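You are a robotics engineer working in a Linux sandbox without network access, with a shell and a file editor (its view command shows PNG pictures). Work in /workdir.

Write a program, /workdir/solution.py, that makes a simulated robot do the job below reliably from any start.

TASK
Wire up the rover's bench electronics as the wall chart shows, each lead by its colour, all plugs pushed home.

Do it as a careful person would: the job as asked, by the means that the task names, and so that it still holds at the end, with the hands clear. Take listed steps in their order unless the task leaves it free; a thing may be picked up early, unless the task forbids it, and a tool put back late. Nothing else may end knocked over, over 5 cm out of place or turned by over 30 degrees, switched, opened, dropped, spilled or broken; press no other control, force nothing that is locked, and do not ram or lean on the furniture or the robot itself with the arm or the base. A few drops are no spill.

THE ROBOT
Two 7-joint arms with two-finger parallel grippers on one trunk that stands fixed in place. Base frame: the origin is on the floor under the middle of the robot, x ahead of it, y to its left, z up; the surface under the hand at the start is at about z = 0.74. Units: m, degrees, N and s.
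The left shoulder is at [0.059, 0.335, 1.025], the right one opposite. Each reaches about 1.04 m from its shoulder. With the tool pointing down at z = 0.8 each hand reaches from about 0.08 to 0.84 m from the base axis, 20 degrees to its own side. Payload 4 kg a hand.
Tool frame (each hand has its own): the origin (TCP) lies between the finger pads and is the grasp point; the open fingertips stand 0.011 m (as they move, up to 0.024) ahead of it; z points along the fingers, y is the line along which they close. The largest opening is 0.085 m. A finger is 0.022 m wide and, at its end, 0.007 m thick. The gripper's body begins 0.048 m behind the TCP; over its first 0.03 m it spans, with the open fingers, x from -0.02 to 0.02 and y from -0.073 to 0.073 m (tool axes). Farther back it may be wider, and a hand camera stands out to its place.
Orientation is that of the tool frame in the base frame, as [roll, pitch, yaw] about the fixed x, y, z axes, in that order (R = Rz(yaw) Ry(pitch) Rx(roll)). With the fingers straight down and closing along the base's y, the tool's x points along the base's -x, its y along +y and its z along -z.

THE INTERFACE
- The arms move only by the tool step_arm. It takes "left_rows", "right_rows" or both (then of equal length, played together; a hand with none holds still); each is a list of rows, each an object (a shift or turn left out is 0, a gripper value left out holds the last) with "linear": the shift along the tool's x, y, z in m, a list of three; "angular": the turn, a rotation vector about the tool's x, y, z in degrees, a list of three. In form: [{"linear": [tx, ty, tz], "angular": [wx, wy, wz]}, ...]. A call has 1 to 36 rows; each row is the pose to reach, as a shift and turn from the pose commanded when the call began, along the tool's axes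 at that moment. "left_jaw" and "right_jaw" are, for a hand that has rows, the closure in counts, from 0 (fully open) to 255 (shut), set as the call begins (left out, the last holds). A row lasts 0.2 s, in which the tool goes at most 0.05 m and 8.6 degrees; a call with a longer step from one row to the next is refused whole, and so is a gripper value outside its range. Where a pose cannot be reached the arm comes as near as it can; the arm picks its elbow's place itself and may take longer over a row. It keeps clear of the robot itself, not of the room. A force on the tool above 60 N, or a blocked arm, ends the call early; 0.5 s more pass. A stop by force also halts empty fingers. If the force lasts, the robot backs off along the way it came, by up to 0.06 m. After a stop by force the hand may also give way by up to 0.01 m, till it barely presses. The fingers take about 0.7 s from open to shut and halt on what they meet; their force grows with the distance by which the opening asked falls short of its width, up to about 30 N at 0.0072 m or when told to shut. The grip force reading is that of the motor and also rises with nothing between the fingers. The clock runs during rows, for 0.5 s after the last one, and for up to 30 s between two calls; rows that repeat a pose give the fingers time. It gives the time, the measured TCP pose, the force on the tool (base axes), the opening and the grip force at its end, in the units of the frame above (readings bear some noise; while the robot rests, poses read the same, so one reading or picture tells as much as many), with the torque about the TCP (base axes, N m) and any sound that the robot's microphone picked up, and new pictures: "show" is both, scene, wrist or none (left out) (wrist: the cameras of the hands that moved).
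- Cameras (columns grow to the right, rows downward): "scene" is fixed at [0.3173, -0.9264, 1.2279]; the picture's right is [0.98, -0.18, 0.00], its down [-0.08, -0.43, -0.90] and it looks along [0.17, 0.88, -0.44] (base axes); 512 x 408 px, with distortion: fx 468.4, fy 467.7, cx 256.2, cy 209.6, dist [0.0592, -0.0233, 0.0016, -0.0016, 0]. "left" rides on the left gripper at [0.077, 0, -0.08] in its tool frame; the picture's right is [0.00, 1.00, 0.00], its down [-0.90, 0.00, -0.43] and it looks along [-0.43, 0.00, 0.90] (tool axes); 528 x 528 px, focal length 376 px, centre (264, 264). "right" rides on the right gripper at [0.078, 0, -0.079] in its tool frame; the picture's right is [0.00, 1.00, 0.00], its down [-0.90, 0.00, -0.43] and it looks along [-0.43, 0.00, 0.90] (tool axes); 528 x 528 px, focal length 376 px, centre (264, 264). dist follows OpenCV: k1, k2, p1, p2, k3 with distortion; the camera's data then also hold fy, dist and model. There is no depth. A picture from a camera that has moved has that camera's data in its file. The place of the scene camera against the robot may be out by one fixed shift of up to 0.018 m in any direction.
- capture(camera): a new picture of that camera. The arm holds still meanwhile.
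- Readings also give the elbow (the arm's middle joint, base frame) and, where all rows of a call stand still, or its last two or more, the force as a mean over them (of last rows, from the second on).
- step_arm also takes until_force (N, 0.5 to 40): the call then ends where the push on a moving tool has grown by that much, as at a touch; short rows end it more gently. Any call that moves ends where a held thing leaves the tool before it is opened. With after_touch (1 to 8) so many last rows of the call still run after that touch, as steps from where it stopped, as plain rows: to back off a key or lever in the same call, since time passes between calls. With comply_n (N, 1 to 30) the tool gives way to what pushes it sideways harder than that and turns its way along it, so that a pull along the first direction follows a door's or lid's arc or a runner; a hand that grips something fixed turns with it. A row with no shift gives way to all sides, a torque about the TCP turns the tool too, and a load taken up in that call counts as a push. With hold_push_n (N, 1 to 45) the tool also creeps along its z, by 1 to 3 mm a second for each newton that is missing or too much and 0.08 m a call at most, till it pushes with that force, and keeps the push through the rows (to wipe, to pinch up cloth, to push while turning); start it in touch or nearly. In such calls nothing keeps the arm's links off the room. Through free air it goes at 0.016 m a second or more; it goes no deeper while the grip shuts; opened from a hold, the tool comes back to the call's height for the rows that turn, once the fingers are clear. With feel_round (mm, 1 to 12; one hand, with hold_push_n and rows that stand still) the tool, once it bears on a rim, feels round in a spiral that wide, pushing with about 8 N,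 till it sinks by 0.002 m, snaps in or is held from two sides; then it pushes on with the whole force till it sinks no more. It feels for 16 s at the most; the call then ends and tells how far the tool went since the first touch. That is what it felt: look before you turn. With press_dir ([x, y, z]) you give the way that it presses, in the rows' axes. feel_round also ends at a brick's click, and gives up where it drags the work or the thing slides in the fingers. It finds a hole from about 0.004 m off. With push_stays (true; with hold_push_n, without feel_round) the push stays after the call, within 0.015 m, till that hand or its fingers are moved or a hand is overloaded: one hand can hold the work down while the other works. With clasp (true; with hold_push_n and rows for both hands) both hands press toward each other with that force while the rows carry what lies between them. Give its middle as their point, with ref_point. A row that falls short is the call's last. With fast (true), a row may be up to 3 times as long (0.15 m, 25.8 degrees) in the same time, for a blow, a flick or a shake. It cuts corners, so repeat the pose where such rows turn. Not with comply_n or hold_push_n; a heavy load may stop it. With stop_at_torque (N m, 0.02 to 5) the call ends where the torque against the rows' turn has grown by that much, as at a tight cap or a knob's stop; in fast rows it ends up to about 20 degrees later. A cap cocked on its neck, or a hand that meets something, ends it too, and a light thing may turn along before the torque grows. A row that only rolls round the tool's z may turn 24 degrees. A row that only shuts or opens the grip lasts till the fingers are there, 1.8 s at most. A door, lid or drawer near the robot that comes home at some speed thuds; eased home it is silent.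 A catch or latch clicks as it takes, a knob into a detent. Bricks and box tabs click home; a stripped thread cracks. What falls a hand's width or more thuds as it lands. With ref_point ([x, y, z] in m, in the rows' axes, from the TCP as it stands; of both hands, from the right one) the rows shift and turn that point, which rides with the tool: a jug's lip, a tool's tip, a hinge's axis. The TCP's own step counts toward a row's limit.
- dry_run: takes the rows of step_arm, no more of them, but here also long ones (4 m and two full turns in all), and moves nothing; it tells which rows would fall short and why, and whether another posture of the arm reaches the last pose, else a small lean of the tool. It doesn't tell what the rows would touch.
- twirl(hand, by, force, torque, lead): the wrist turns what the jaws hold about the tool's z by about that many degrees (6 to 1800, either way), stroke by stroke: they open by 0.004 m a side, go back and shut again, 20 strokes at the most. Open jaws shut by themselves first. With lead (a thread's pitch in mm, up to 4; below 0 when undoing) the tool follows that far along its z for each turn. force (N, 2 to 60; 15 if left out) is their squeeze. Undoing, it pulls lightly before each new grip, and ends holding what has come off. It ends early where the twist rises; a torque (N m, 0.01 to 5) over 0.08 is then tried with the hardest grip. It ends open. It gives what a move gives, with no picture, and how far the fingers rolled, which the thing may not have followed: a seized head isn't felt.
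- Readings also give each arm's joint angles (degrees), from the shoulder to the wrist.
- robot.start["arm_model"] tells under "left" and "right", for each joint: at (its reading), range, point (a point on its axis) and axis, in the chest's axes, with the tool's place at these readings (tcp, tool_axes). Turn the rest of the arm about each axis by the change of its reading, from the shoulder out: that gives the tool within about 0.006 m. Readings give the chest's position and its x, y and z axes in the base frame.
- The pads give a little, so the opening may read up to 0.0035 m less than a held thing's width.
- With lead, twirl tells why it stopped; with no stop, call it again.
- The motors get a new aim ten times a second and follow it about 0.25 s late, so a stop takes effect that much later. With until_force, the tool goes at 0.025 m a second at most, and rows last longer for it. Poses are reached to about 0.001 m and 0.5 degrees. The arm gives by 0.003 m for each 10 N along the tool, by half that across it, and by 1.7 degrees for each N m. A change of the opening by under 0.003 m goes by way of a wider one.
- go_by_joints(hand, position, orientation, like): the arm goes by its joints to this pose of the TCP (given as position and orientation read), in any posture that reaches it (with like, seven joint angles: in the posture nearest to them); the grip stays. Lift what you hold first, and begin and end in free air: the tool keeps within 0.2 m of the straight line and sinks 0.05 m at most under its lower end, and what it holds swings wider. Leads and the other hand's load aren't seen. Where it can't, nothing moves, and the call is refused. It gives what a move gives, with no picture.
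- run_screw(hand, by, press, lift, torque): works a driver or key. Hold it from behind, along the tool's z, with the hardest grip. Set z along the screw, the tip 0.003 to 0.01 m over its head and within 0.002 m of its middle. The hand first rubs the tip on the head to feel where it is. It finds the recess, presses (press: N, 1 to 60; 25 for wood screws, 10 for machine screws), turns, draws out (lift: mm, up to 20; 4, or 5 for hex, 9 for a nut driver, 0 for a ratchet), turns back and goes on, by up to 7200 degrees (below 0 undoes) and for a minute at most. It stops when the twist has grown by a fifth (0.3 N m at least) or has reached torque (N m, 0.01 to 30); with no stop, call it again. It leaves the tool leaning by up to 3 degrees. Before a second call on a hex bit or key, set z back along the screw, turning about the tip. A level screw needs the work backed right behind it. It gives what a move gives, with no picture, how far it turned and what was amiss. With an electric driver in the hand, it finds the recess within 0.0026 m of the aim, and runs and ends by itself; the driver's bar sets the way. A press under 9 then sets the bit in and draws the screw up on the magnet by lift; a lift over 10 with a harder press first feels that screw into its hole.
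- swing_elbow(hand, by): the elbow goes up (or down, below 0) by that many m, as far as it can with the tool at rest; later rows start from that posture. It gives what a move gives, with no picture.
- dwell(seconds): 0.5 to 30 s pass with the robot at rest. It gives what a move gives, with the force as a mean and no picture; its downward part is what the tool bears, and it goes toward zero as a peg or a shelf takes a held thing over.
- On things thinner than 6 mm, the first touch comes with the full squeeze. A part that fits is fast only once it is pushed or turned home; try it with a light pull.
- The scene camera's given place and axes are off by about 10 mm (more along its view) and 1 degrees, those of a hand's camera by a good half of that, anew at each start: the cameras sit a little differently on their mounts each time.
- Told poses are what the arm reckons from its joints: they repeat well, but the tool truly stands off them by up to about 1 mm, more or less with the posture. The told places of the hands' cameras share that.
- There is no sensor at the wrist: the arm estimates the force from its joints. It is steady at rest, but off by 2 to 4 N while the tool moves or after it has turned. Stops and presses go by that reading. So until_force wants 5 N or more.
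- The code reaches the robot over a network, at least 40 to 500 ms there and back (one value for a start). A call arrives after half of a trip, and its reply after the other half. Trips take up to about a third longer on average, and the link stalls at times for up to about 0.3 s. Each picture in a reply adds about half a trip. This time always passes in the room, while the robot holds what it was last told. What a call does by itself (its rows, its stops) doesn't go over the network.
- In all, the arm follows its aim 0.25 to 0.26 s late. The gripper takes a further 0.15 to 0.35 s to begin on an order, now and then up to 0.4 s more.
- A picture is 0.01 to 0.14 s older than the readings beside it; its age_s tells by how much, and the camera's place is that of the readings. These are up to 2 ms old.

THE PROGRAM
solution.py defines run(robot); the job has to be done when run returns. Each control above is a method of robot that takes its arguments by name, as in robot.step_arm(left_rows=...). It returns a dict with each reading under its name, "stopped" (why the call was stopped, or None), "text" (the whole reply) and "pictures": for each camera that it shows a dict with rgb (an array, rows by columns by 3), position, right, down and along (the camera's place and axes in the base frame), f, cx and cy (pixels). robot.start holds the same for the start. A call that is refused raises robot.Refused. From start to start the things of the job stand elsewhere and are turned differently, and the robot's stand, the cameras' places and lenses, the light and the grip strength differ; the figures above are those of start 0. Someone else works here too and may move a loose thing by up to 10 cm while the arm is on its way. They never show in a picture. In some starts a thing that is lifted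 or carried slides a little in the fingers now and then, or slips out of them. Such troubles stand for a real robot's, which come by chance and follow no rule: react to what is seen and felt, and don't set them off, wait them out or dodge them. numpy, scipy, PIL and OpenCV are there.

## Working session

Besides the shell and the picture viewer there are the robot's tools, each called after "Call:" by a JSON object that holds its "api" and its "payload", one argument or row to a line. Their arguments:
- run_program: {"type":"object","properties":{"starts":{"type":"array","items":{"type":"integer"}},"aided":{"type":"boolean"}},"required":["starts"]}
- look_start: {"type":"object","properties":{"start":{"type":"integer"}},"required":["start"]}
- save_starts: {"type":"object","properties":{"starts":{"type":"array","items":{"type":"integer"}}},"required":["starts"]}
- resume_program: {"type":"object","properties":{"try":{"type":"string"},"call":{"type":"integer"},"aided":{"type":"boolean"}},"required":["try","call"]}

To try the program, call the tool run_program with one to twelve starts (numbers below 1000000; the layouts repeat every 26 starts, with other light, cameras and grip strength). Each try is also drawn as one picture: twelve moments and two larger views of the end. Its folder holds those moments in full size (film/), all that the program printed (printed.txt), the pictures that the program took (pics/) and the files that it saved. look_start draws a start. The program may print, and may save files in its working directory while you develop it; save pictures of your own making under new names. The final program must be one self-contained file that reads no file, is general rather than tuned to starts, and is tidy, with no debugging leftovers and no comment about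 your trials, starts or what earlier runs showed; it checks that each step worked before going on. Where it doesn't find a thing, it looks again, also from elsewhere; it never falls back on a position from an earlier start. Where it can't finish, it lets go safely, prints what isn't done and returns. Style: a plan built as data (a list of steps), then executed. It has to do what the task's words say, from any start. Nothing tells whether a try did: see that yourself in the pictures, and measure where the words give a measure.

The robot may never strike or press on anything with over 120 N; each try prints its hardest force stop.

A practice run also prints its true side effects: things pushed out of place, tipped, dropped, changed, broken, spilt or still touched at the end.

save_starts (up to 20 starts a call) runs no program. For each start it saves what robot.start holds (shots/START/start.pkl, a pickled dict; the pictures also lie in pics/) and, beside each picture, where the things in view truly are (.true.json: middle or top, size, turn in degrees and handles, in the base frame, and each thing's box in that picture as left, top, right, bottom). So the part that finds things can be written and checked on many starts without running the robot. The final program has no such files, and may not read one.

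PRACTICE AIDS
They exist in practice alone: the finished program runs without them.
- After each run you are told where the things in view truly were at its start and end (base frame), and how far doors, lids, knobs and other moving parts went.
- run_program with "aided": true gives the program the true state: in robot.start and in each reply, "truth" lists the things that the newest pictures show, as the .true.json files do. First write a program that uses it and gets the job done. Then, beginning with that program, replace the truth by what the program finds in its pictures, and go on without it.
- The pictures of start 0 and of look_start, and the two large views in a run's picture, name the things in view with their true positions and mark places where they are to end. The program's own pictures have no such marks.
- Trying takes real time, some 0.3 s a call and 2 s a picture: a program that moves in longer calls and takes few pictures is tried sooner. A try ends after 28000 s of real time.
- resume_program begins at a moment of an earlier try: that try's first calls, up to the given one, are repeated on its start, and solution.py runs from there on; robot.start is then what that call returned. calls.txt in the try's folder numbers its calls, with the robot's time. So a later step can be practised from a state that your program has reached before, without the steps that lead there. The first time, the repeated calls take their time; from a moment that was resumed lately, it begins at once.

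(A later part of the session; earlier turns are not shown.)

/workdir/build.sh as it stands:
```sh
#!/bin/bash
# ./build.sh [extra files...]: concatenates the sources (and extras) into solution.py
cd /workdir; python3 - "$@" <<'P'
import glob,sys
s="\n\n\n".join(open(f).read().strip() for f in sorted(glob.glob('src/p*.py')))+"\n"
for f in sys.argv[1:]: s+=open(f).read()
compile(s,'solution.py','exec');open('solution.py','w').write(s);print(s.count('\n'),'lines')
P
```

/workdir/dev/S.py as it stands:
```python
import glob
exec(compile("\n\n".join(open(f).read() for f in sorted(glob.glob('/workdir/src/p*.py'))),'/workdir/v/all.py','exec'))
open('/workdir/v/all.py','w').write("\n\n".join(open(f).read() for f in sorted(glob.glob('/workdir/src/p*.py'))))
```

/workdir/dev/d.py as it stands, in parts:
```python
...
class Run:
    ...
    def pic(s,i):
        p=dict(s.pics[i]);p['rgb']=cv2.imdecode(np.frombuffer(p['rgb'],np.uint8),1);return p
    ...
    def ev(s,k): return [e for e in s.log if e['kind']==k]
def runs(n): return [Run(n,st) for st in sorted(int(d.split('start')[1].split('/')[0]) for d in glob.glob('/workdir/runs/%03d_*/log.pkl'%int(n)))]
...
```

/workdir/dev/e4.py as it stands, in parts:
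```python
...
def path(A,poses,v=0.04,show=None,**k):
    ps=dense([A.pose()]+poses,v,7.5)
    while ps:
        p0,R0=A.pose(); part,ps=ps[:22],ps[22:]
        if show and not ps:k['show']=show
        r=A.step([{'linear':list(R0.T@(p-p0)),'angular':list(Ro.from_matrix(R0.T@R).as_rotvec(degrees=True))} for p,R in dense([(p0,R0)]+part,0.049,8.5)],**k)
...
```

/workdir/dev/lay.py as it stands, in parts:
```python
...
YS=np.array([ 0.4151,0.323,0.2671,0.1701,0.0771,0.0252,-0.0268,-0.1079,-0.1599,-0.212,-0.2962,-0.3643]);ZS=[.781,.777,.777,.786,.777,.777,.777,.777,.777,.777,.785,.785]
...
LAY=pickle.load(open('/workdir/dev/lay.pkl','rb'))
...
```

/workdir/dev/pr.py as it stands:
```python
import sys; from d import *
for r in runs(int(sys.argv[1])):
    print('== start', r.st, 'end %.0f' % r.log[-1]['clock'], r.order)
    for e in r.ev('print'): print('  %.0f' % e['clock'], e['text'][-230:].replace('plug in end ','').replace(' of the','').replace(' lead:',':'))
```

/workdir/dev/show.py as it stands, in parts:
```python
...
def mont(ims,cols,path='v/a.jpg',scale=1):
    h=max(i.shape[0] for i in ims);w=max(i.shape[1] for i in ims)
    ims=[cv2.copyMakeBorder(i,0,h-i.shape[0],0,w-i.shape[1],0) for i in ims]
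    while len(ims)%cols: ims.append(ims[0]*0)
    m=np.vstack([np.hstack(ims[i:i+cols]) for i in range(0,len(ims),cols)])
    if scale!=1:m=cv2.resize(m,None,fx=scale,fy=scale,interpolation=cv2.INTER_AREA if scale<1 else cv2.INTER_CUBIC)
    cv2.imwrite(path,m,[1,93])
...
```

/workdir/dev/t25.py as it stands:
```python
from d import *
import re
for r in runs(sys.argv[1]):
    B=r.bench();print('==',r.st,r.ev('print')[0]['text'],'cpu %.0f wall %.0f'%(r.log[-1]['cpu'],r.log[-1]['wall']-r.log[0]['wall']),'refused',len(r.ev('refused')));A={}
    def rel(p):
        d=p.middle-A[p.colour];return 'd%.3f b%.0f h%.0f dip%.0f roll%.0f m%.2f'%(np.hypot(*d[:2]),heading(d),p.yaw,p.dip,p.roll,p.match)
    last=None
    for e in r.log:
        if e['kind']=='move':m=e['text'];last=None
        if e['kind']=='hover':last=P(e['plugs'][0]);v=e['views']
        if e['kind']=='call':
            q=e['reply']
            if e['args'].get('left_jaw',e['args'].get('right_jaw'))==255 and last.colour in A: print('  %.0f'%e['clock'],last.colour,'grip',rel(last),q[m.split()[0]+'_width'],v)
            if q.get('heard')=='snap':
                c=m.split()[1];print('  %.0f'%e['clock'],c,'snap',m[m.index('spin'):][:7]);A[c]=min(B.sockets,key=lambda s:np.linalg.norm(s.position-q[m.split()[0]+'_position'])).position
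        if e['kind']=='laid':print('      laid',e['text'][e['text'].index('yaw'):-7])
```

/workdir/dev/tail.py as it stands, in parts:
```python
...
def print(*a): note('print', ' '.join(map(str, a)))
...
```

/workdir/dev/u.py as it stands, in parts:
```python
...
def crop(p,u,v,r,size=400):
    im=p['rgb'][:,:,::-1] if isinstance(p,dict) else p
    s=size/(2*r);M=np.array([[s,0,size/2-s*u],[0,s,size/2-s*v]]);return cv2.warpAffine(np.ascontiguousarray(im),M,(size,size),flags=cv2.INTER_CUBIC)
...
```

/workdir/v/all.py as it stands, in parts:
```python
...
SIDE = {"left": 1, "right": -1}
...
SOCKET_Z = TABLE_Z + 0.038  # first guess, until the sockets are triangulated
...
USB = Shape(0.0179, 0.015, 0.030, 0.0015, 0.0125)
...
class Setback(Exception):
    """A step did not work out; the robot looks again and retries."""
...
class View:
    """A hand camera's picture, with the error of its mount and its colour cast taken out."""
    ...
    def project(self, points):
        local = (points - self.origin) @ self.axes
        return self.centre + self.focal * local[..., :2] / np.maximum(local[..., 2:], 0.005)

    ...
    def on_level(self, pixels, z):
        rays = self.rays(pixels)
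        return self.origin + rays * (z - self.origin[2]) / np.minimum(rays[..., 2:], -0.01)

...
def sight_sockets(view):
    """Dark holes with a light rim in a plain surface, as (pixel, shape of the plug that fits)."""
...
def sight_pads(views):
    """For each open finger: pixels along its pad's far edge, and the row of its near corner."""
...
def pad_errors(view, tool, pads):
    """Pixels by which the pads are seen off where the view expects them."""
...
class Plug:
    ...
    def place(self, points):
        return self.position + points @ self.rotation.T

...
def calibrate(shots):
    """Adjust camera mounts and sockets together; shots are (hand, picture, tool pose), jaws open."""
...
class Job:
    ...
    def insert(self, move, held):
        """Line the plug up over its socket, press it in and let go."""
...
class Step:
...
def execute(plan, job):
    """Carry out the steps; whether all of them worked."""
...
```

Call:
{"api": "run_program", "payload": {
  "starts": [2,7,10,3,13,22,4,20]
}}

```text
start 2: the program ran to its end; ended at 289 s after 122 calls; force stops 0; side effects: none; picture: runs/015_start2/film.png
truly, at the start (base frame, m): purple patch lead middle [0.436, 0.461, 0.743]; purple plug middle [0.55, 0.466, 0.748], turned 72.0 degrees; purple plug middle [0.525, 0.39, 0.748], turned 72.0 degrees; orange patch lead middle [0.372, 0.235, 0.742]; orange plug middle [0.456, 0.31, 0.748], turned 111.0 degrees; orange plug middle [0.487, 0.235, 0.748], turned 111.0 degrees; red patch lead middle [0.469, 0.161, 0.743]; red plug middle [0.583, 0.173, 0.748], turned 74.0 degrees; red plug middle [0.562, 0.096, 0.748], turned 77.0 degrees; yellow patch lead middle [0.433, 0.02, 0.743]; yellow plug middle [0.544, 0.045, 0.748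], turned 82.0 degrees; yellow plug middle [0.533, -0.034, 0.748], turned 82.0 degrees; blue patch lead middle [0.416, -0.123, 0.743]; blue plug middle [0.523, -0.078, 0.747], turned 92.0 degrees; blue plug middle [0.526, -0.158, 0.747], turned 92.0 degrees; green patch lead middle [0.412, -0.28, 0.743]
truly, at the end (base frame, m): purple patch lead middle [0.436, 0.461, 0.743]; purple plug middle [0.55, 0.466, 0.748], turned 72.0 degrees; purple plug middle [0.525, 0.39, 0.748], turned 72.0 degrees; orange patch lead middle [0.372, 0.235, 0.742]; orange plug middle [0.456, 0.31, 0.748], turned 111.0 degrees; orange plug middle [0.487, 0.235, 0.748], turned 111.0 degrees; red patch lead middle [0.469, 0.161, 0.743]; red plug middle [0.583, 0.173, 0.748], turned 74.0 degrees; red plug middle [0.562, 0.096, 0.748], turned 77.0 degrees; yellow patch lead middle [0.433, 0.019, 0.743]; yellow plug middle [0.544, 0.045, 0.748], turned 82.0 degrees; yellow plug middle [0.534, -0.035, 0.748], turned 85.0 degrees; blue patch lead middle [0.69, -0.19, 0.899]; blue plug middle [0.683, -0.246, 0.799], turned -90.0 degrees; blue plug middle [0.684, -0.11, 0.79], turned -90.0 degrees; green patch lead middle [0.689, -0.225, 0.899]
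Not done: plugs not home: purple, purple, orange, red, red, orange, yellow, yellow.

start 7: the program ran to its end; ended at 234 s after 104 calls; force stops 0; side effects: none; picture: runs/015_start7/film.png
truly, at the start (base frame, m): purple patch lead middle [0.51, 0.296, 0.743]; purple plug middle [0.6, 0.366, 0.748], turned 107.0 degrees; purple plug middle [0.624, 0.289, 0.748], turned 107.0 degrees; orange patch lead middle [0.514, 0.128, 0.743]; orange plug middle [0.601, 0.201, 0.748], turned 110.0 degrees; orange plug middle [0.628, 0.126, 0.748], turned 110.0 degrees; red patch lead middle [0.515, 0.009, 0.743]; red plug middle [0.617, 0.06, 0.748], turned 96.0 degrees; red plug middle [0.626, -0.02, 0.748], turned 96.0 degrees; yellow patch lead middle [0.503, -0.143, 0.743]; yellow plug middle [0.612, -0.109, 0.748], turned 87.0 degrees; yellow plug middle [0.608, -0.189, 0.748], turned 87.0 degrees; blue patch lead middle [0.397, -0.181, 0.739]; blue plug middle [0.509, -0.152, 0.748], turned 85.0 degrees; blue plug middle [0.5, -0.232, 0.747], turned 84.0 degrees; green patch lead middle [0.526, -0.523, 0.743]
truly, at the end (base frame, m): purple patch lead middle [0.51, 0.296, 0.743]; purple plug middle [0.6, 0.366, 0.748], turned 107.0 degrees; purple plug middle [0.624, 0.289, 0.748], turned 107.0 degrees; orange patch lead middle [0.514, 0.128, 0.743]; orange plug middle [0.601, 0.201, 0.748], turned 110.0 degrees; orange plug middle [0.628, 0.126, 0.748], turned 110.0 degrees; red patch lead middle [0.515, 0.009, 0.743]; red plug middle [0.617, 0.06, 0.748], turned 96.0 degrees; red plug middle [0.626, -0.02, 0.748], turned 96.0 degrees; yellow patch lead middle [0.503, -0.143, 0.743]; yellow plug middle [0.612, -0.109, 0.748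], turned 87.0 degrees; yellow plug middle [0.608, -0.189, 0.748], turned 87.0 degrees; blue patch lead middle [0.75, -0.314, 0.898]; blue plug middle [0.734, -0.396, 0.799], turned -90.0 degrees; blue plug middle [0.733, -0.26, 0.79], turned -90.0 degrees; green patch lead middle [0.747, -0.39, 0.899]
Not done: plugs not home: purple, purple, orange, red, red, orange, yellow, yellow.

start 10: the program ran to its end; ended at 43 s after 19 calls; force stops 0; side effects: none; picture: runs/015_start10/film.png
truly, at the start (base frame, m): purple patch lead middle [0.399, 0.381, 0.743]; purple plug middle [0.487, 0.454, 0.748], turned 109.0 degrees; purple plug middle [0.513, 0.378, 0.748], turned 109.0 degrees; orange patch lead middle [0.354, 0.268, 0.741]; orange plug middle [0.467, 0.259, 0.748], turned 65.0 degrees; orange plug middle [0.434, 0.187, 0.748], turned 65.0 degrees; red patch lead middle [0.446, 0.107, 0.743]; red plug middle [0.558, 0.13, 0.748], turned 81.0 degrees; red plug middle [0.546, 0.051, 0.748], turned 82.0 degrees; yellow patch lead middle [0.455, -0.022, 0.743]; yellow plug middle [0.563, 0.014, 0.748], turned 88.0 degrees; yellow plug middle [0.561, -0.066, 0.748], turned 88.0 degrees; blue patch lead middle [0.457, -0.169, 0.743]; blue plug middle [0.561, -0.119, 0.747], turned 95.0 degrees; blue plug middle [0.569, -0.199, 0.747], turned 95.0 degrees; green patch lead middle [0.389, -0.345, 0.743]
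truly, at the end (base frame, m): purple patch lead middle [0.399, 0.381, 0.743]; purple plug middle [0.487, 0.454, 0.748], turned 109.0 degrees; purple plug middle [0.513, 0.378, 0.748], turned 109.0 degrees; orange patch lead middle [0.354, 0.268, 0.741]; orange plug middle [0.467, 0.259, 0.748], turned 65.0 degrees; orange plug middle [0.434, 0.187, 0.748], turned 65.0 degrees; red patch lead middle [0.446, 0.107, 0.743]; red plug middle [0.558, 0.13, 0.748], turned 81.0 degrees; red plug middle [0.546, 0.051, 0.748], turned 82.0 degrees; yellow patch lead middle [0.455, -0.022, 0.743]; yellow plug middle [0.563, 0.014, 0.748], turned 88.0 degrees; yellow plug middle [0.561, -0.066, 0.748], turned 88.0 degrees; blue patch lead middle [0.457, -0.169, 0.743]; blue plug middle [0.561, -0.119, 0.747], turned 95.0 degrees; blue plug middle [0.569, -0.199, 0.747], turned 95.0 degrees; green patch lead middle [0.389, -0.345, 0.743]
Not done: no lead is plugged in.

start 3: the program ran to its end; ended at 290 s after 142 calls; force stops 0; side effects: none; picture: runs/015_start3/film.png
truly, at the start (base frame, m): purple patch lead middle [0.484, 0.351, 0.743]; purple plug middle [0.592, 0.388, 0.748], turned 89.0 degrees; purple plug middle [0.59, 0.308, 0.748], turned 89.0 degrees; orange patch lead middle [0.374, 0.119, 0.742]; orange plug middle [0.467, 0.185, 0.748], turned 105.0 degrees; orange plug middle [0.488, 0.108, 0.748], turned 105.0 degrees; red patch lead middle [0.422, -0.024, 0.743]; red plug middle [0.525, 0.023, 0.748], turned 94.0 degrees; red plug middle [0.531, -0.057, 0.748], turned 94.0 degrees; yellow patch lead middle [0.415, -0.167, 0.743]; yellow plug middle [0.519, -0.121, 0.748], turned 93.0 degrees; yellow plug middle [0.524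, -0.201, 0.748], turned 93.0 degrees; blue patch lead middle [0.455, -0.31, 0.743]; blue plug middle [0.549, -0.243, 0.747], turned 105.0 degrees; blue plug middle [0.57, -0.32, 0.747], turned 105.0 degrees; green patch lead middle [0.352, -0.381, 0.74]
truly, at the end (base frame, m): purple patch lead middle [0.484, 0.351, 0.743]; purple plug middle [0.592, 0.388, 0.748], turned 89.0 degrees; purple plug middle [0.59, 0.308, 0.748], turned 89.0 degrees; orange patch lead middle [0.374, 0.119, 0.742]; orange plug middle [0.467, 0.185, 0.748], turned 105.0 degrees; orange plug middle [0.488, 0.108, 0.748], turned 105.0 degrees; red patch lead middle [0.422, -0.024, 0.743]; red plug middle [0.525, 0.023, 0.748], turned 94.0 degrees; red plug middle [0.531, -0.057, 0.748], turned 94.0 degrees; yellow patch lead middle [0.415, -0.167, 0.743]; yellow plug middle [0.519, -0.121, 0.748], turned 93.0 degrees; yellow plug middle [0.524, -0.201, 0.748], turned 93.0 degrees; blue patch lead middle [0.687, -0.317, 0.901]; blue plug middle [0.684, -0.395, 0.799], turned -91.0 degrees; blue plug middle [0.684, -0.26, 0.79], turned -91.0 degrees; green patch lead middle [0.686, -0.368, 0.896]
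Not done: plugs not home: purple, purple, orange, red, red, orange, yellow, yellow.

start 13: the program ran to its end; ended at 354 s after 162 calls; force stops 0; side effects: none; picture: runs/015_start13/film.png
truly, at the start (base frame, m): purple patch lead middle [0.485, 0.418, 0.743]; purple plug middle [0.596, 0.39, 0.748], turned 56.0 degrees; purple plug middle [0.551, 0.324, 0.748], turned 56.0 degrees; orange patch lead middle [0.456, 0.205, 0.743]; orange plug middle [0.569, 0.219, 0.748], turned 77.0 degrees; orange plug middle [0.551, 0.141, 0.748], turned 77.0 degrees; red patch lead middle [0.471, 0.056, 0.743]; red plug middle [0.576, 0.099, 0.748], turned 92.0 degrees; red plug middle [0.579, 0.019, 0.748], turned 92.0 degrees; yellow patch lead middle [0.471, -0.101, 0.743]; yellow plug middle [0.579, -0.063, 0.748], turned 89.0 degrees; yellow plug middle [0.577, -0.143, 0.748], turned 89.0 degrees; blue patch lead middle [0.402, -0.289, 0.743]; blue plug middle [0.501, -0.229, 0.747], turned 101.0 degrees; blue plug middle [0.516, -0.307, 0.747], turned 101.0 degrees; green patch lead middle [0.419, -0.414, 0.743]
truly, at the end (base frame, m): purple patch lead middle [0.485, 0.418, 0.743]; purple plug middle [0.596, 0.39, 0.748], turned 56.0 degrees; purple plug middle [0.551, 0.324, 0.748], turned 56.0 degrees; orange patch lead middle [0.456, 0.205, 0.743]; orange plug middle [0.569, 0.219, 0.748], turned 77.0 degrees; orange plug middle [0.551, 0.141, 0.748], turned 77.0 degrees; red patch lead middle [0.471, 0.056, 0.743]; red plug middle [0.576, 0.099, 0.748], turned 92.0 degrees; red plug middle [0.579, 0.019, 0.748], turned 92.0 degrees; yellow patch lead middle [0.471, -0.101, 0.743]; yellow plug middle [0.579, -0.063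, 0.748], turned 89.0 degrees; yellow plug middle [0.577, -0.143, 0.748], turned 89.0 degrees; blue patch lead middle [0.68, -0.314, 0.9]; blue plug middle [0.684, -0.396, 0.799], turned -90.0 degrees; blue plug middle [0.684, -0.26, 0.79], turned -89.0 degrees; green patch lead middle [0.68, -0.373, 0.898]
Not done: plugs not home: purple, purple, orange, red, red, orange, yellow, yellow.

start 22: the program ran to its end; ended at 211 s after 86 calls; force stops 0; side effects: none; picture: runs/015_start22/film.png
truly, at the start (base frame, m): purple patch lead middle [0.516, 0.271, 0.743]; purple plug middle [0.612, 0.332, 0.748], turned 103.0 degrees; purple plug middle [0.629, 0.254, 0.748], turned 103.0 degrees; orange patch lead middle [0.401, 0.151, 0.741]; orange plug middle [0.499, 0.209, 0.748], turned 101.0 degrees; orange plug middle [0.514, 0.131, 0.748], turned 101.0 degrees; red patch lead middle [0.491, 0.062, 0.743]; red plug middle [0.588, 0.122, 0.748], turned 101.0 degrees; red plug middle [0.604, 0.043, 0.748], turned 101.0 degrees; yellow patch lead middle [0.472, -0.099, 0.744]; yellow plug middle [0.548, -0.013, 0.748], turned 118.0 degrees; yellow plug middle [0.585, -0.084, 0.748], turned 117.0 degrees; blue patch lead middle [0.477, -0.169, 0.744]; blue plug middle [0.593, -0.163, 0.748], turned 74.0 degrees; blue plug middle [0.569, -0.239, 0.747], turned 72.0 degrees; green patch lead middle [0.46, -0.382, 0.743]
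truly, at the end (base frame, m): purple patch lead middle [0.516, 0.271, 0.743]; purple plug middle [0.612, 0.332, 0.748], turned 103.0 degrees; purple plug middle [0.629, 0.254, 0.748], turned 103.0 degrees; orange patch lead middle [0.401, 0.151, 0.741]; orange plug middle [0.499, 0.209, 0.748], turned 101.0 degrees; orange plug middle [0.514, 0.131, 0.748], turned 101.0 degrees; red patch lead middle [0.491, 0.062, 0.743]; red plug middle [0.588, 0.122, 0.748], turned 101.0 degrees; red plug middle [0.604, 0.043, 0.748], turned 101.0 degrees; yellow patch lead middle [0.669, -0.174, 0.762]; yellow plug middle [0.642, -0.071, 0.75], turned 18.0 degrees; yellow plug middle [0.675, -0.075, 0.75], turned -3.0 degrees; blue patch lead middle [0.752, -0.212, 0.897]; blue plug middle [0.734, -0.296, 0.799], turned -90.0 degrees; blue plug middle [0.733, -0.16, 0.79], turned -90.0 degrees; green patch lead middle [0.75, -0.296, 0.898]
Not done: plugs not home: purple, purple, orange, red, red, orange, yellow, yellow.

start 4: the program ran to its end; ended at 214 s after 87 calls; force stops 0; side effects: none; picture: runs/015_start4/film.png
truly, at the start (base frame, m): purple patch lead middle [0.453, 0.246, 0.743]; purple plug middle [0.56, 0.287, 0.748], turned 91.0 degrees; purple plug middle [0.56, 0.207, 0.748], turned 91.0 degrees; orange patch lead middle [0.358, 0.192, 0.741]; orange plug middle [0.469, 0.216, 0.748], turned 82.0 degrees; orange plug middle [0.458, 0.137, 0.748], turned 82.0 degrees; red patch lead middle [0.444, 0.078, 0.743]; red plug middle [0.554, 0.119, 0.748], turned 87.0 degrees; red plug middle [0.549, 0.039, 0.748], turned 87.0 degrees; yellow patch lead middle [0.471, -0.063, 0.743]; yellow plug middle [0.581, -0.033, 0.748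], turned 85.0 degrees; yellow plug middle [0.574, -0.113, 0.748], turned 85.0 degrees; blue patch lead middle [0.406, -0.207, 0.743]; blue plug middle [0.515, -0.168, 0.747], turned 89.0 degrees; blue plug middle [0.514, -0.248, 0.747], turned 89.0 degrees; green patch lead middle [0.487, -0.489, 0.743]
truly, at the end (base frame, m): purple patch lead middle [0.453, 0.246, 0.743]; purple plug middle [0.56, 0.287, 0.748], turned 91.0 degrees; purple plug middle [0.56, 0.207, 0.748], turned 91.0 degrees; orange patch lead middle [0.358, 0.192, 0.741]; orange plug middle [0.469, 0.216, 0.748], turned 82.0 degrees; orange plug middle [0.458, 0.137, 0.748], turned 82.0 degrees; red patch lead middle [0.444, 0.078, 0.743]; red plug middle [0.554, 0.119, 0.748], turned 87.0 degrees; red plug middle [0.549, 0.039, 0.748], turned 87.0 degrees; yellow patch lead middle [0.471, -0.063, 0.743]; yellow plug middle [0.581, -0.033, 0.748], turned 85.0 degrees; yellow plug middle [0.574, -0.113, 0.748], turned 85.0 degrees; blue patch lead middle [0.699, -0.271, 0.899]; blue plug middle [0.684, -0.346, 0.799], turned -90.0 degrees; blue plug middle [0.684, -0.21, 0.79], turned -90.0 degrees; green patch lead middle [0.696, -0.345, 0.899]
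Not done: plugs not home: purple, purple, orange, red, red, orange, yellow, yellow.

start 20: the program ran to its end; ended at 224 s after 113 calls; force stops 0; side effects: none; picture: runs/015_start20/film.png
truly, at the start (base frame, m): purple patch lead middle [0.395, 0.226, 0.739]; purple plug middle [0.478, 0.304, 0.748], turned 113.0 degrees; purple plug middle [0.509, 0.23, 0.748], turned 113.0 degrees; orange patch lead middle [0.511, 0.146, 0.743]; orange plug middle [0.59, 0.228, 0.748], turned 116.0 degrees; orange plug middle [0.625, 0.156, 0.748], turned 116.0 degrees; red patch lead middle [0.512, 0.002, 0.743]; red plug middle [0.604, 0.069, 0.748], turned 105.0 degrees; red plug middle [0.625, -0.008, 0.748], turned 105.0 degrees; yellow patch lead middle [0.499, -0.08, 0.745]; yellow plug middle [0.609, -0.048, 0.748], turned 85.0 degrees; yellow plug middle [0.603, -0.128, 0.748], turned 85.0 degrees; blue patch lead middle [0.463, -0.184, 0.743]; blue plug middle [0.579, -0.192, 0.747], turned 66.0 degrees; blue plug middle [0.546, -0.265, 0.747], turned 66.0 degrees; green patch lead middle [0.495, -0.429, 0.743]
truly, at the end (base frame, m): purple patch lead middle [0.395, 0.226, 0.739]; purple plug middle [0.478, 0.304, 0.748], turned 113.0 degrees; purple plug middle [0.509, 0.23, 0.748], turned 113.0 degrees; orange patch lead middle [0.511, 0.146, 0.743]; orange plug middle [0.59, 0.228, 0.748], turned 116.0 degrees; orange plug middle [0.625, 0.156, 0.748], turned 116.0 degrees; red patch lead middle [0.512, 0.002, 0.743]; red plug middle [0.604, 0.069, 0.748], turned 105.0 degrees; red plug middle [0.625, -0.008, 0.748], turned 105.0 degrees; yellow patch lead middle [0.499, -0.08, 0.745]; yellow plug middle [0.609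, -0.048, 0.748], turned 85.0 degrees; yellow plug middle [0.603, -0.128, 0.748], turned 86.0 degrees; blue patch lead middle [0.72, -0.265, 0.898]; blue plug middle [0.734, -0.346, 0.799], turned -90.0 degrees; blue plug middle [0.734, -0.21, 0.79], turned -90.0 degrees; green patch lead middle [0.718, -0.346, 0.898]
Not done: plugs not home: purple, purple, orange, red, red, orange, yellow, yellow.
```

```bash
cd /workdir; ./py dev/pr.py 15; ./py dev/t25.py 15
```

```text
== start 2 end 289 ['blue', 'green']
  33 variant 0.28
  289 Not done: plugs not home: purple, purple, orange, red, red, orange, yellow, yellow.
== start 3 end 290 ['blue', 'green']
  32 variant 0.3
  228 2 green: the green plug keeps lying awkwardly
  290 Not done: plugs not home: purple, purple, orange, red, red, orange, yellow, yellow.
== start 4 end 214 ['blue', 'green']
  29 variant 0.32
  214 Not done: plugs not home: purple, purple, orange, red, red, orange, yellow, yellow.
== start 7 end 234 ['blue', 'green']
  28 variant 0.28
  234 Not done: plugs not home: purple, purple, orange, red, red, orange, yellow, yellow.
== start 10 end 43 []
  15 find the sockets: 13 sockets found
  43 find the sockets: 14 sockets found
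  43 Not done: no lead is plugged in.
== start 13 end 354 ['blue', 'green']
  28 variant 0.3
  127 2 blue: stopped in row 1 (right hand): the held thing left the tool; the commanded pose is now the measured one
  313 2 green: stopped in row 13 (right hand): the held thing left the tool; the commanded pose is now the measured one
  354 Not done: plugs not home: purple, purple, orange, red, red, orange, yellow, yellow.
== start 20 end 224 ['blue', 'green']
  29 variant 0.32
  224 Not done: plugs not home: purple, purple, orange, red, red, orange, yellow, yellow.
== start 22 end 211 ['blue', 'green']
  31 variant 0.3
  211 Not done: plugs not home: purple, purple, orange, red, red, orange, yellow, yellow.
== 2 variant 0.28 cpu 26 wall 436 refused 0
  85 blue snap spin -1
  126 blue grip d0.151 b172 h135 dip-1 roll-90 m0.93 0.0151 [35]
      laid yaw 140 dip -0 roll 55
  152 blue grip d0.237 b156 h131 dip0 roll-0 m0.89 0.018 [39]
  160 blue snap spin -1
  212 green snap spin 1 
  244 green grip d0.159 b-175 h-140 dip-0 roll-90 m0.91 0.0148 [51]
      laid yaw -140 dip -0 roll -55
  271 green grip d0.187 b-159 h-130 dip-0 roll0 m0.96 0.018 [55]
  279 green snap spin 1 
== 3 variant 0.3 cpu 28 wall 473 refused 0
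  70 blue snap spin 1 
  96 blue grip d0.107 b154 h-150 dip23 roll58 m0.98 0.0221 [35]
      laid yaw 180 dip -0 roll -55
  121 blue grip d0.251 b163 h-176 dip-0 roll0 m0.94 0.0179 [39]
  128 blue snap spin 1 
  168 green snap spin 1 
  194 green grip d0.189 b172 h-159 dip-0 roll-90 m0.87 0.0147 [51]
      laid yaw -160 dip 0 roll -55
  218 green grip d0.185 b171 h-146 dip2 roll74 m0.93 0.0152 [55]
      laid yaw -160 dip 0 roll -55
  242 green grip d0.180 b171 h-145 dip1 roll72 m0.96 0.0147 [59]
      laid yaw -160 dip 0 roll -55
  274 green grip d0.181 b178 h-143 dip1 roll1 m0.94 0.0179 [63]
  282 green snap spin 1 
== 4 variant 0.32 cpu 20 wall 325 refused 0
  74 blue snap spin 1 
  125 blue grip d0.163 b159 h-168 dip7 roll0 m0.96 0.0181 [35]
  133 blue snap spin 1 
  173 green snap spin -1
  196 green grip d0.159 b-137 h136 dip0 roll0 m0.95 0.0181 [47]
  204 green snap spin -1
== 7 variant 0.28 cpu 21 wall 346 refused 0
  73 blue snap spin 1 
  95 blue grip d0.222 b149 h169 dip9 roll90 m0.96 0.0149 [35]
      laid yaw 180 dip -0 roll -55
  135 blue grip d0.223 b162 h-170 dip-0 roll0 m0.95 0.0182 [39]
  142 blue snap spin 1 
  179 green snap spin -1
  218 green grip d0.168 b-149 h175 dip7 roll0 m0.96 0.0182 [51]
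  225 green snap spin -1
== 10 find the sockets: 13 sockets found cpu 11 wall 66 refused 0
== 13 variant 0.3 cpu 34 wall 541 refused 0
  65 blue snap spin 1 
  91 blue grip d0.167 b158 h-166 dip16 roll90 m0.94 0.0152 [35]
      laid yaw -160 dip 0 roll -55
  121 blue grip d0.231 b179 h-151 dip0 roll-0 m0.90 0.0184 [39]
  152 blue grip d0.137 b134 h-164 dip27 roll65 m0.98 0.0148 [45]
      laid yaw -160 dip 0 roll -55
  189 blue grip d0.239 b-179 h-151 dip3 roll-1 m0.96 0.018 [49]
  197 blue snap spin 1 
  251 green snap spin 1 
  282 green grip d0.153 b178 h-144 dip-1 roll-90 m0.92 0.0152 [61]
      laid yaw -160 dip 0 roll -55
  308 green grip d0.200 b178 h-149 dip-0 roll-0 m0.90 0.018 [65]
  330 green grip d0.122 b157 h-136 dip9 roll-1 m0.95 0.0184 [69]
  338 green snap spin 1 
== 20 variant 0.32 cpu 24 wall 360 refused 0
  60 blue snap spin 1 
  81 blue grip d0.188 b158 h-172 dip7 roll90 m0.96 0.0151 [35]
      laid yaw -140 dip -0 roll -55
  106 blue grip d0.229 b-163 h-131 dip5 roll0 m0.95 0.018 [39]
  114 blue snap spin 1 
  156 green snap spin -1
  177 green grip d0.167 b-155 h161 dip6 roll-90 m0.96 0.0151 [51]
      laid yaw 160 dip -0 roll 55
  207 green grip d0.210 b-176 h150 dip0 roll0 m0.93 0.018 [55]
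  215 green snap spin -1
== 22 variant 0.3 cpu 23 wall 365 refused 0
  74 blue snap spin 1 
  106 blue grip d0.160 b168 h-121 dip0 roll-0 m0.93 0.0179 [35]
  115 blue snap spin 1 
  165 green snap spin -1
  194 green grip d0.194 b-162 h162 dip0 roll-0 m0.91 0.0179 [47]
  202 green snap spin -1
```

```bash
cd /workdir && cat > dev/t26.py <<'E'
from d import *
from lay import *
ims=[]
for n,st in ((15,10),(15,2),(15,13),(15,3),(15,4),(15,7),(15,20),(15,22)):
    r=Run(n,st);xs,o,_=LAY[st%26]
    print(st,[ (round(e['clock']),e['text'][:60]) for e in r.ev('print')][:3])
    pics=[i for i,p in enumerate(r.pics) if p['camera']!='scene'][:16]
    for i in pics:
        v=View(r.pic(i));S=sight_sockets(v);F=[v.on_level(uv,SOCKET_Z) for uv,_ in S]
        for f,(uv,sh) in zip(F,S):
            if not(abs(f[1]-YS-o).min()<.012 and abs(f[0]-xs)<.012):
                print('  ',i,r.pics[i]['camera'][0],f-[xs,o,0],sh is USB)
                if abs(f[0]-xs)<.03:ims.append(crop(r.pic(i),*uv,40,200))
cv2.imwrite('v/a.jpg',mont(ims[:18],6))
E
./py dev/t26.py; cat dev/show.py
```

```text
10 [(15, 'find the sockets: 13 sockets found'), (43, 'find the sockets: 14 sockets found'), (43, 'Not done: no lead is plugged in.')]
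   4 l [-0.0135 -0.1408  0.778 ] True
   4 l [-0.0135 -0.1901  0.778 ] True
   6 l [-0.0132  0.3312  0.778 ] False
   6 l [-0.0132  0.2778  0.778 ] False
   8 l [-0.0061  0.3378  0.778 ] False
   8 l [-0.0061  0.2863  0.778 ] False
   12 l [-0.0061  0.0936  0.778 ] False
   14 l [-0.006  -0.0114  0.778 ] False
   16 l [-0.0058 -0.0955  0.778 ] False
   16 l [-0.0057 -0.1435  0.778 ] True
2 [(33, 'variant 0.28'), (289, 'Not done: plugs not home: purple, purple, orange, red, red, ')]
   1 r [ 0.0122 -0.3088  0.778 ] True
   1 r [ 0.0125 -0.3802  0.778 ] True
   2 l [0.0075 0.0118 0.778 ] False
   2 l [ 0.0079 -0.0429  0.778 ] False
   2 l [0.014  0.1616 0.778 ] False
   4 l [0.0155 0.1753 0.778 ] False
   5 r [ 0.0132 -0.3068  0.778 ] True
   5 r [ 0.0137 -0.3774  0.778 ] True
   6 l [0.0107 0.0087 0.778 ] False
   6 l [0.0181 0.1582 0.778 ] False
   8 l [0.005  0.3105 0.778 ] False
   11 r [ 0.0119 -0.3125  0.778 ] True
   12 l [0.0135 0.1624 0.778 ] False
   12 l [0.0047 0.0634 0.778 ] False
   13 r [ 0.0119 -0.3773  0.778 ] True
   14 l [0.0129 0.1791 0.778 ] False
   14 l [ 0.005  -0.0392  0.778 ] False
13 [(28, 'variant 0.3'), (127, 'plug in end 2 of the blue lead: stopped in row 1 (right hand'), (313, 'plug in end 2 of the green lead: stopped in row 13 (right ha')]
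   1 r [ 0.0076 -0.3199  0.778 ] True
   1 r [-0.0002 -0.2266  0.778 ] True
   1 r [-0.0004 -0.1725  0.778 ] True
   3 r [ 0.0091 -0.3084  0.778 ] True
   3 r [ 0.0093 -0.3806  0.778 ] True
   5 r [ 0.0011 -0.1766  0.778 ] True
   5 r [ 0.0011 -0.2309  0.778 ] True
   5 r [ 0.0009 -0.1224  0.778 ] False
   6 l [-0.1126  0.3282  0.778 ] False
   7 r [-0.0059 -0.0434  0.778 ] False
   7 r [-0.0057  0.0119  0.778 ] False
   9 r [-0.006  -0.1222  0.778 ] False
   11 r [-0.0064 -0.2251  0.778 ] True
   13 r [ 0.0028 -0.3866  0.778 ] True
   13 r [ 0.0029 -0.3103  0.778 ] True
3 [(32, 'variant 0.3'), (228, 'plug in end 2 of the green lead: the green plug keeps lying '), (290, 'Not done: plugs not home: purple, purple, orange, red, red, ')]
4 [(29, 'variant 0.32'), (214, 'Not done: plugs not home: purple, purple, orange, red, red, ')]
   3 r [-0.0028 -0.0391  0.778 ] False
   5 r [-0.0125 -0.2179  0.778 ] True
   12 l [0.0127 0.1712 0.778 ] False
7 [(28, 'variant 0.28'), (234, 'Not done: plugs not home: purple, purple, orange, red, red, ')]
   7 r [0.0125 0.176  0.778 ] False
   10 l [0.0156 0.1654 0.778 ] False
   10 l [0.0124 0.4144 0.778 ] False
   12 l [0.016  0.1678 0.778 ] False
   14 l [0.0169 0.1709 0.778 ] False
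   15 r [ 0.0125 -0.2906  0.778 ] True
20 [(29, 'variant 0.32'), (224, 'Not done: plugs not home: purple, purple, orange, red, red, ')]
   1 r [-0.013  -0.2128  0.778 ] True
   1 r [-0.0136 -0.1616  0.778 ] True
   1 r [-0.0149 -0.0306  0.778 ] False
   1 r [-0.0162  0.0711  0.778 ] False
   1 r [-0.0141 -0.1101  0.778 ] False
   2 l [0.0138 0.1552 0.778 ] False
   3 r [-0.0149 -0.2163  0.778 ] True
   4 l [0.0041 0.0646 0.778 ] False
   4 l [0.0042 0.0117 0.778 ] False
   4 l [ 0.0042 -0.0414  0.778 ] False
   4 l [0.0134 0.1595 0.778 ] False
   4 l [-0.107   0.2007  0.778 ] False
   4 l [-0.1401  0.2686  0.778 ] False
   5 r [-0.0125 -0.2125  0.778 ] True
   5 r [-0.0129 -0.1612  0.778 ] True
   5 r [-0.0149  0.0205  0.778 ] False
   5 r [-0.0146 -0.0303  0.778 ] False
   5 r [-0.0137 -0.1099  0.778 ] False
   6 l [0.005  0.2534 0.778 ] False
   6 l [0.005  0.3104 0.778 ] False
   12 l [0.0083 0.1567 0.778 ] False
22 [(31, 'variant 0.3'), (211, 'Not done: plugs not home: purple, purple, orange, red, red, ')]
   2 l [0.0096 0.013  0.778 ] False
   2 l [0.0202 0.1593 0.778 ] False
   4 l [ 0.0088 -0.1204  0.778 ] False
   4 l [0.0208 0.1653 0.778 ] False
   4 l [0.0164 0.4185 0.778 ] False
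   6 l [0.0186 0.1533 0.778 ] False
   6 l [0.0148 0.4087 0.778 ] False
   8 l [0.0084 0.4027 0.778 ] False
   12 l [0.0134 0.1538 0.778 ] False
   14 l [0.0144 0.1644 0.778 ] False
   14 l [0.0051 0.0129 0.778 ] False
   16 l [0.0145 0.1758 0.778 ] False
import pickle,cv2,numpy as np,sys
def mont(ims,cols,path='v/a.jpg',scale=1):
    h=max(i.shape[0] for i in ims);w=max(i.shape[1] for i in ims)
    ims=[cv2.copyMakeBorder(i,0,h-i.shape[0],0,w-i.shape[1],0) for i in ims]
    while len(ims)%cols: ims.append(ims[0]*0)
    m=np.vstack([np.hstack(ims[i:i+cols]) for i in range(0,len(ims),cols)])
    if scale!=1:m=cv2.resize(m,None,fx=scale,fy=scale,interpolation=cv2.INTER_AREA if scale<1 else cv2.INTER_CUBIC)
    cv2.imwrite(path,m,[1,93])
if __name__=='__main__':
    import glob
    log=pickle.load(open(glob.glob('runs/'+sys.argv[1]+'_*')[0]+'/log.pkl','rb'))
    ims=[]
    for a in sys.argv[4:]:
        i=int(a.rstrip('lrs'))
        for c,p in (log[i].get('pictures') or {}).items():
            if a[-1] in 'lrs' and c[0]!=a[-1]: continue
            im=p['rgb'][:,:,::-1].copy(); cv2.putText(im,f'{i}{c[0]}',(5,25),0,0.8,(0,255,255),2); ims.append(im)
    mont(ims,int(sys.argv[2]),scale=float(sys.argv[3]))Traceback (most recent call last):
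  File "/workdir/dev/t26.py", line 14, in <module>
    cv2.imwrite('v/a.jpg',mont(ims[:18],6))
    ~~~~~~~~~~~^^^^^^^^^^^^^^^^^^^^^^^^^^^^
cv2.error: OpenCV(4.12.0) /io/opencv/modules/imgcodecs/src/loadsave.cpp:1146: error: (-215:Assertion failed) !_img.empty() in function 'imwrite'
```

View /workdir/v/a.jpg

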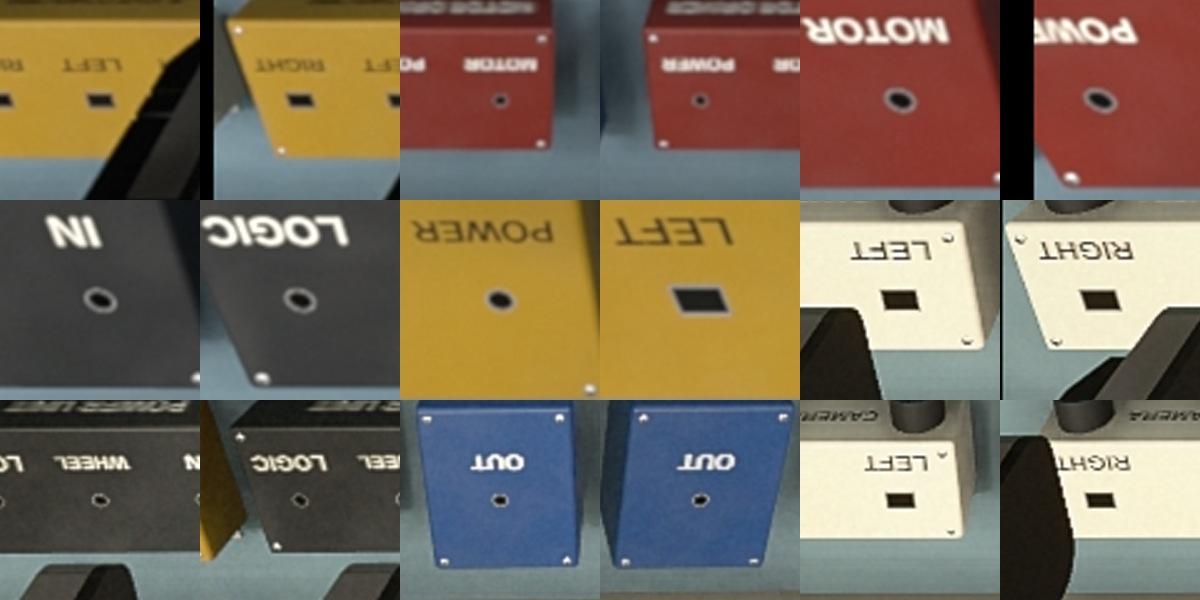

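```bash
cd /workdir && cat > /tmp/e.py <<'E'
import sys; sys.path.insert(0,'dev'); from sub import sub
sub(3,'def calibrate(shots):','''def calibrate(shots):
    """Adjust camera mounts and sockets together; shots are (hand, picture, pose), jaws open."""
    pads = {hand: sight_pads([View(picture) for owner, picture, _ in shots if owner == hand])
            for hand in SIDE}

    def unpack(values):
        mounts = dict(zip(SIDE, values[:12].reshape(2, 6)))
        views = [View(picture, mounts[hand]) for hand, picture, _ in shots]
        return mounts, views, values[12:].reshape(-1, 3)

    def mount_misses(values):
        errors = {hand: [] for hand in SIDE}
        for view, (hand, _, pose) in zip(unpack(values)[1], shots):
            errors[hand].append(pad_errors(view, pose, pads[hand]))
        return np.concatenate([*(np.mean(rows, 0) / 0.5 for rows in errors.values()),
                               values[:12] / np.tile(np.repeat([0.005, 0.007], 3), 2)])

    rough = least_squares(mount_misses, np.zeros(12), x_scale=0.001).x
    sightings = [(index, pixel, shape, view.on_level(pixel, SOCKET_Z))
                 for index, view in enumerate(unpack(rough)[1])
                 for pixel, shape in sight_sockets(view)]
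    if not sightings:
        raise Setback("no sockets in sight")
    row_x = median_low(place[0] for *_, place in sightings)
    in_row = sorted((s for s in sightings if abs(s[3][0] - row_x) < 0.02), key=lambda s: -s[3][1])
    indices, pixels, shapes, places = (np.array(column) for column in zip(*in_row))
    groups = np.r_[0, np.cumsum(-np.diff(places[:, 1]) > 0.022)]

    def misses(values):
        _, views, points = unpack(values)
        seen = [views[index].project(points[group]) for index, group in zip(indices, groups)]
        return np.concatenate([(seen - pixels).ravel() / 0.5, mount_misses(values),
                               (points[:, 2] - SOCKET_Z) / 0.02])

    first = [np.median(places[groups == group], 0) for group in range(groups[-1] + 1)]
    fit = least_squares(misses, np.r_[rough, np.ravel(first)], loss="soft_l1",
                        x_scale=0.001, max_nfev=40)
    mounts, _, points = unpack(fit.x)
''','    sound = abs(fit.fun')
sub(0,'from operator import itemgetter\n','from operator import itemgetter\nfrom statistics import median_low\n')
E
./py /tmp/e.py; cat > dev/t27.py <<'E'
from lay import *
import time
for n in map(int,sys.argv[1:]):
  for r in runs(n):
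    xs,o,_=LAY[r.st%26];shots=[]
    for e in r.log:
        if e['kind']=='call':
            I=[i for i,p in enumerate(r.pics) if p['call']==e['n'] and p['camera']!='scene']
            if len(I)!=2 or len(shots)>6 and e['reply']['left_position'][2]>1:break
            shots+=[(r.pics[i]['camera'],r.pic(i),pose(e['reply'],r.pics[i]['camera'])) for i in I]
    t=time.time();n0=len(calibrate(shots[:6])[1]);M,S=calibrate(shots);Pp=np.array([s.position for s in S])
    print(n,r.st,len(shots),n0,len(S),'%.1fs'%(time.time()-t),len(S)==12 and (abs(Pp-np.c_[[xs]*12,YS+o,ZS]).max(0)*1e3).round(1),(np.r_[M['left'][:3],M['right'][:3]]*1e3).round(0),''.join('U' if s.shape is USB else 'b' for s in S))
E
./py dev/t27.py 15 12
```

```text
15 2 16 12 12 2.5s [0.9 0.6 1. ] [-2. -5. 16.  6. -3.  4.] bbbbbbbbUUUU
15 3 16 8 12 2.4s [0.7 0.9 0.9] [ 2. -1.  4.  2.  1. -2.] bbbbbbbbUUUU
15 4 16 6 12 2.6s [1.4 1.  1. ] [ 0. -3. -7.  2.  5. -4.] bbbbbbbbUUUU
15 7 16 9 12 2.4s [1.1 0.8 0.8] [  2.  -8. -10.   1.  -3.  -0.] bbbbbbbbUUUU
15 10 16 7 12 2.4s [1.6 1.3 1.5] [ -6.   1. -14.   6.   2.   5.] bbbbbbbbUUUU
15 13 16 11 12 2.6s [1.3 1.3 0.6] [-3. -3. -6.  6.  4. 17.] bbbbbbbbUUUU
15 20 16 9 12 2.9s [0.4 0.4 1. ] [ 5. -0.  5. -1.  4.  0.] bbbbbbbbUUUU
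15 22 16 9 12 2.7s [1.6 1.  1.1] [ 9. -3.  5. -1.  2. 11.] bbbbbbbbUUUU
12 0 14 11 12 2.6s [1.3 1.3 1.7] [-5. -5.  0. -2.  9.  3.] bbbbbbbbUUUU
12 2 14 12 12 2.5s [0.6 0.6 0.9] [-2. -5. 16.  5. -3.  4.] bbbbbbbbUUUU
12 4 14 8 12 2.6s [2.1 0.7 1.4] [-0. -3. -7.  2.  5. -4.] bbbbbbbbUUUU
12 5 14 12 12 3.1s [0.3 0.4 0.9] [ 1. -1. -6. -2. -2. -2.] bbbbbbbbUUUU
12 6 14 9 12 2.5s [1.6 1.7 1.8] [-3. -0. -3.  0.  5. -1.] bbbbbbbbUUUU
12 9 14 10 12 2.5s [1.7 0.8 1.6] [ 1.  2. -3.  1. -1.  6.] bbbbbbbbUUUU
12 10 14 6 12 2.6s [1.9 1.4 0.9] [ -6.   2. -14.   6.   2.   5.] bbbbbbbbUUUU
12 13 14 10 12 2.8s [1.4 1.6 1.7] [-3. -3. -5.  6.  4. 17.] bbbbbbbbUUUU
```

```bash
cd /workdir && cat > /tmp/e.py <<'E'
import sys; sys.path.insert(0,'dev'); from sub import sub
sub(6,'partial(job.plug_in, colour, end), 4)','partial(job.plug_in, colour, end), 5)')
sub(6,'execute(wiring + check + [Step(','execute(wiring + check + wiring + [Step(')
sub(0,'GOLD_HUE = 44.5  # a gold housing lies below this hue, a yellow lead above it\n','')
E
./py /tmp/e.py; ./build.sh dev/tail.py;  timeout 500 ./py dev/mock.py 15 2 50
```

```text
1500 lines
plug in end 1 of the yellow lead: the yellow plug is not where it was
plug in end 1 of the yellow lead: the yellow plug is not where it was
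plug in end 1 of the yellow lead: the yellow plug is not where it was
plug in end 1 of the yellow lead: the yellow plug is not where it was
plug in end 1 of the yellow lead: the yellow plug is not where it was
ran 50 calls ok
21 s 51
```

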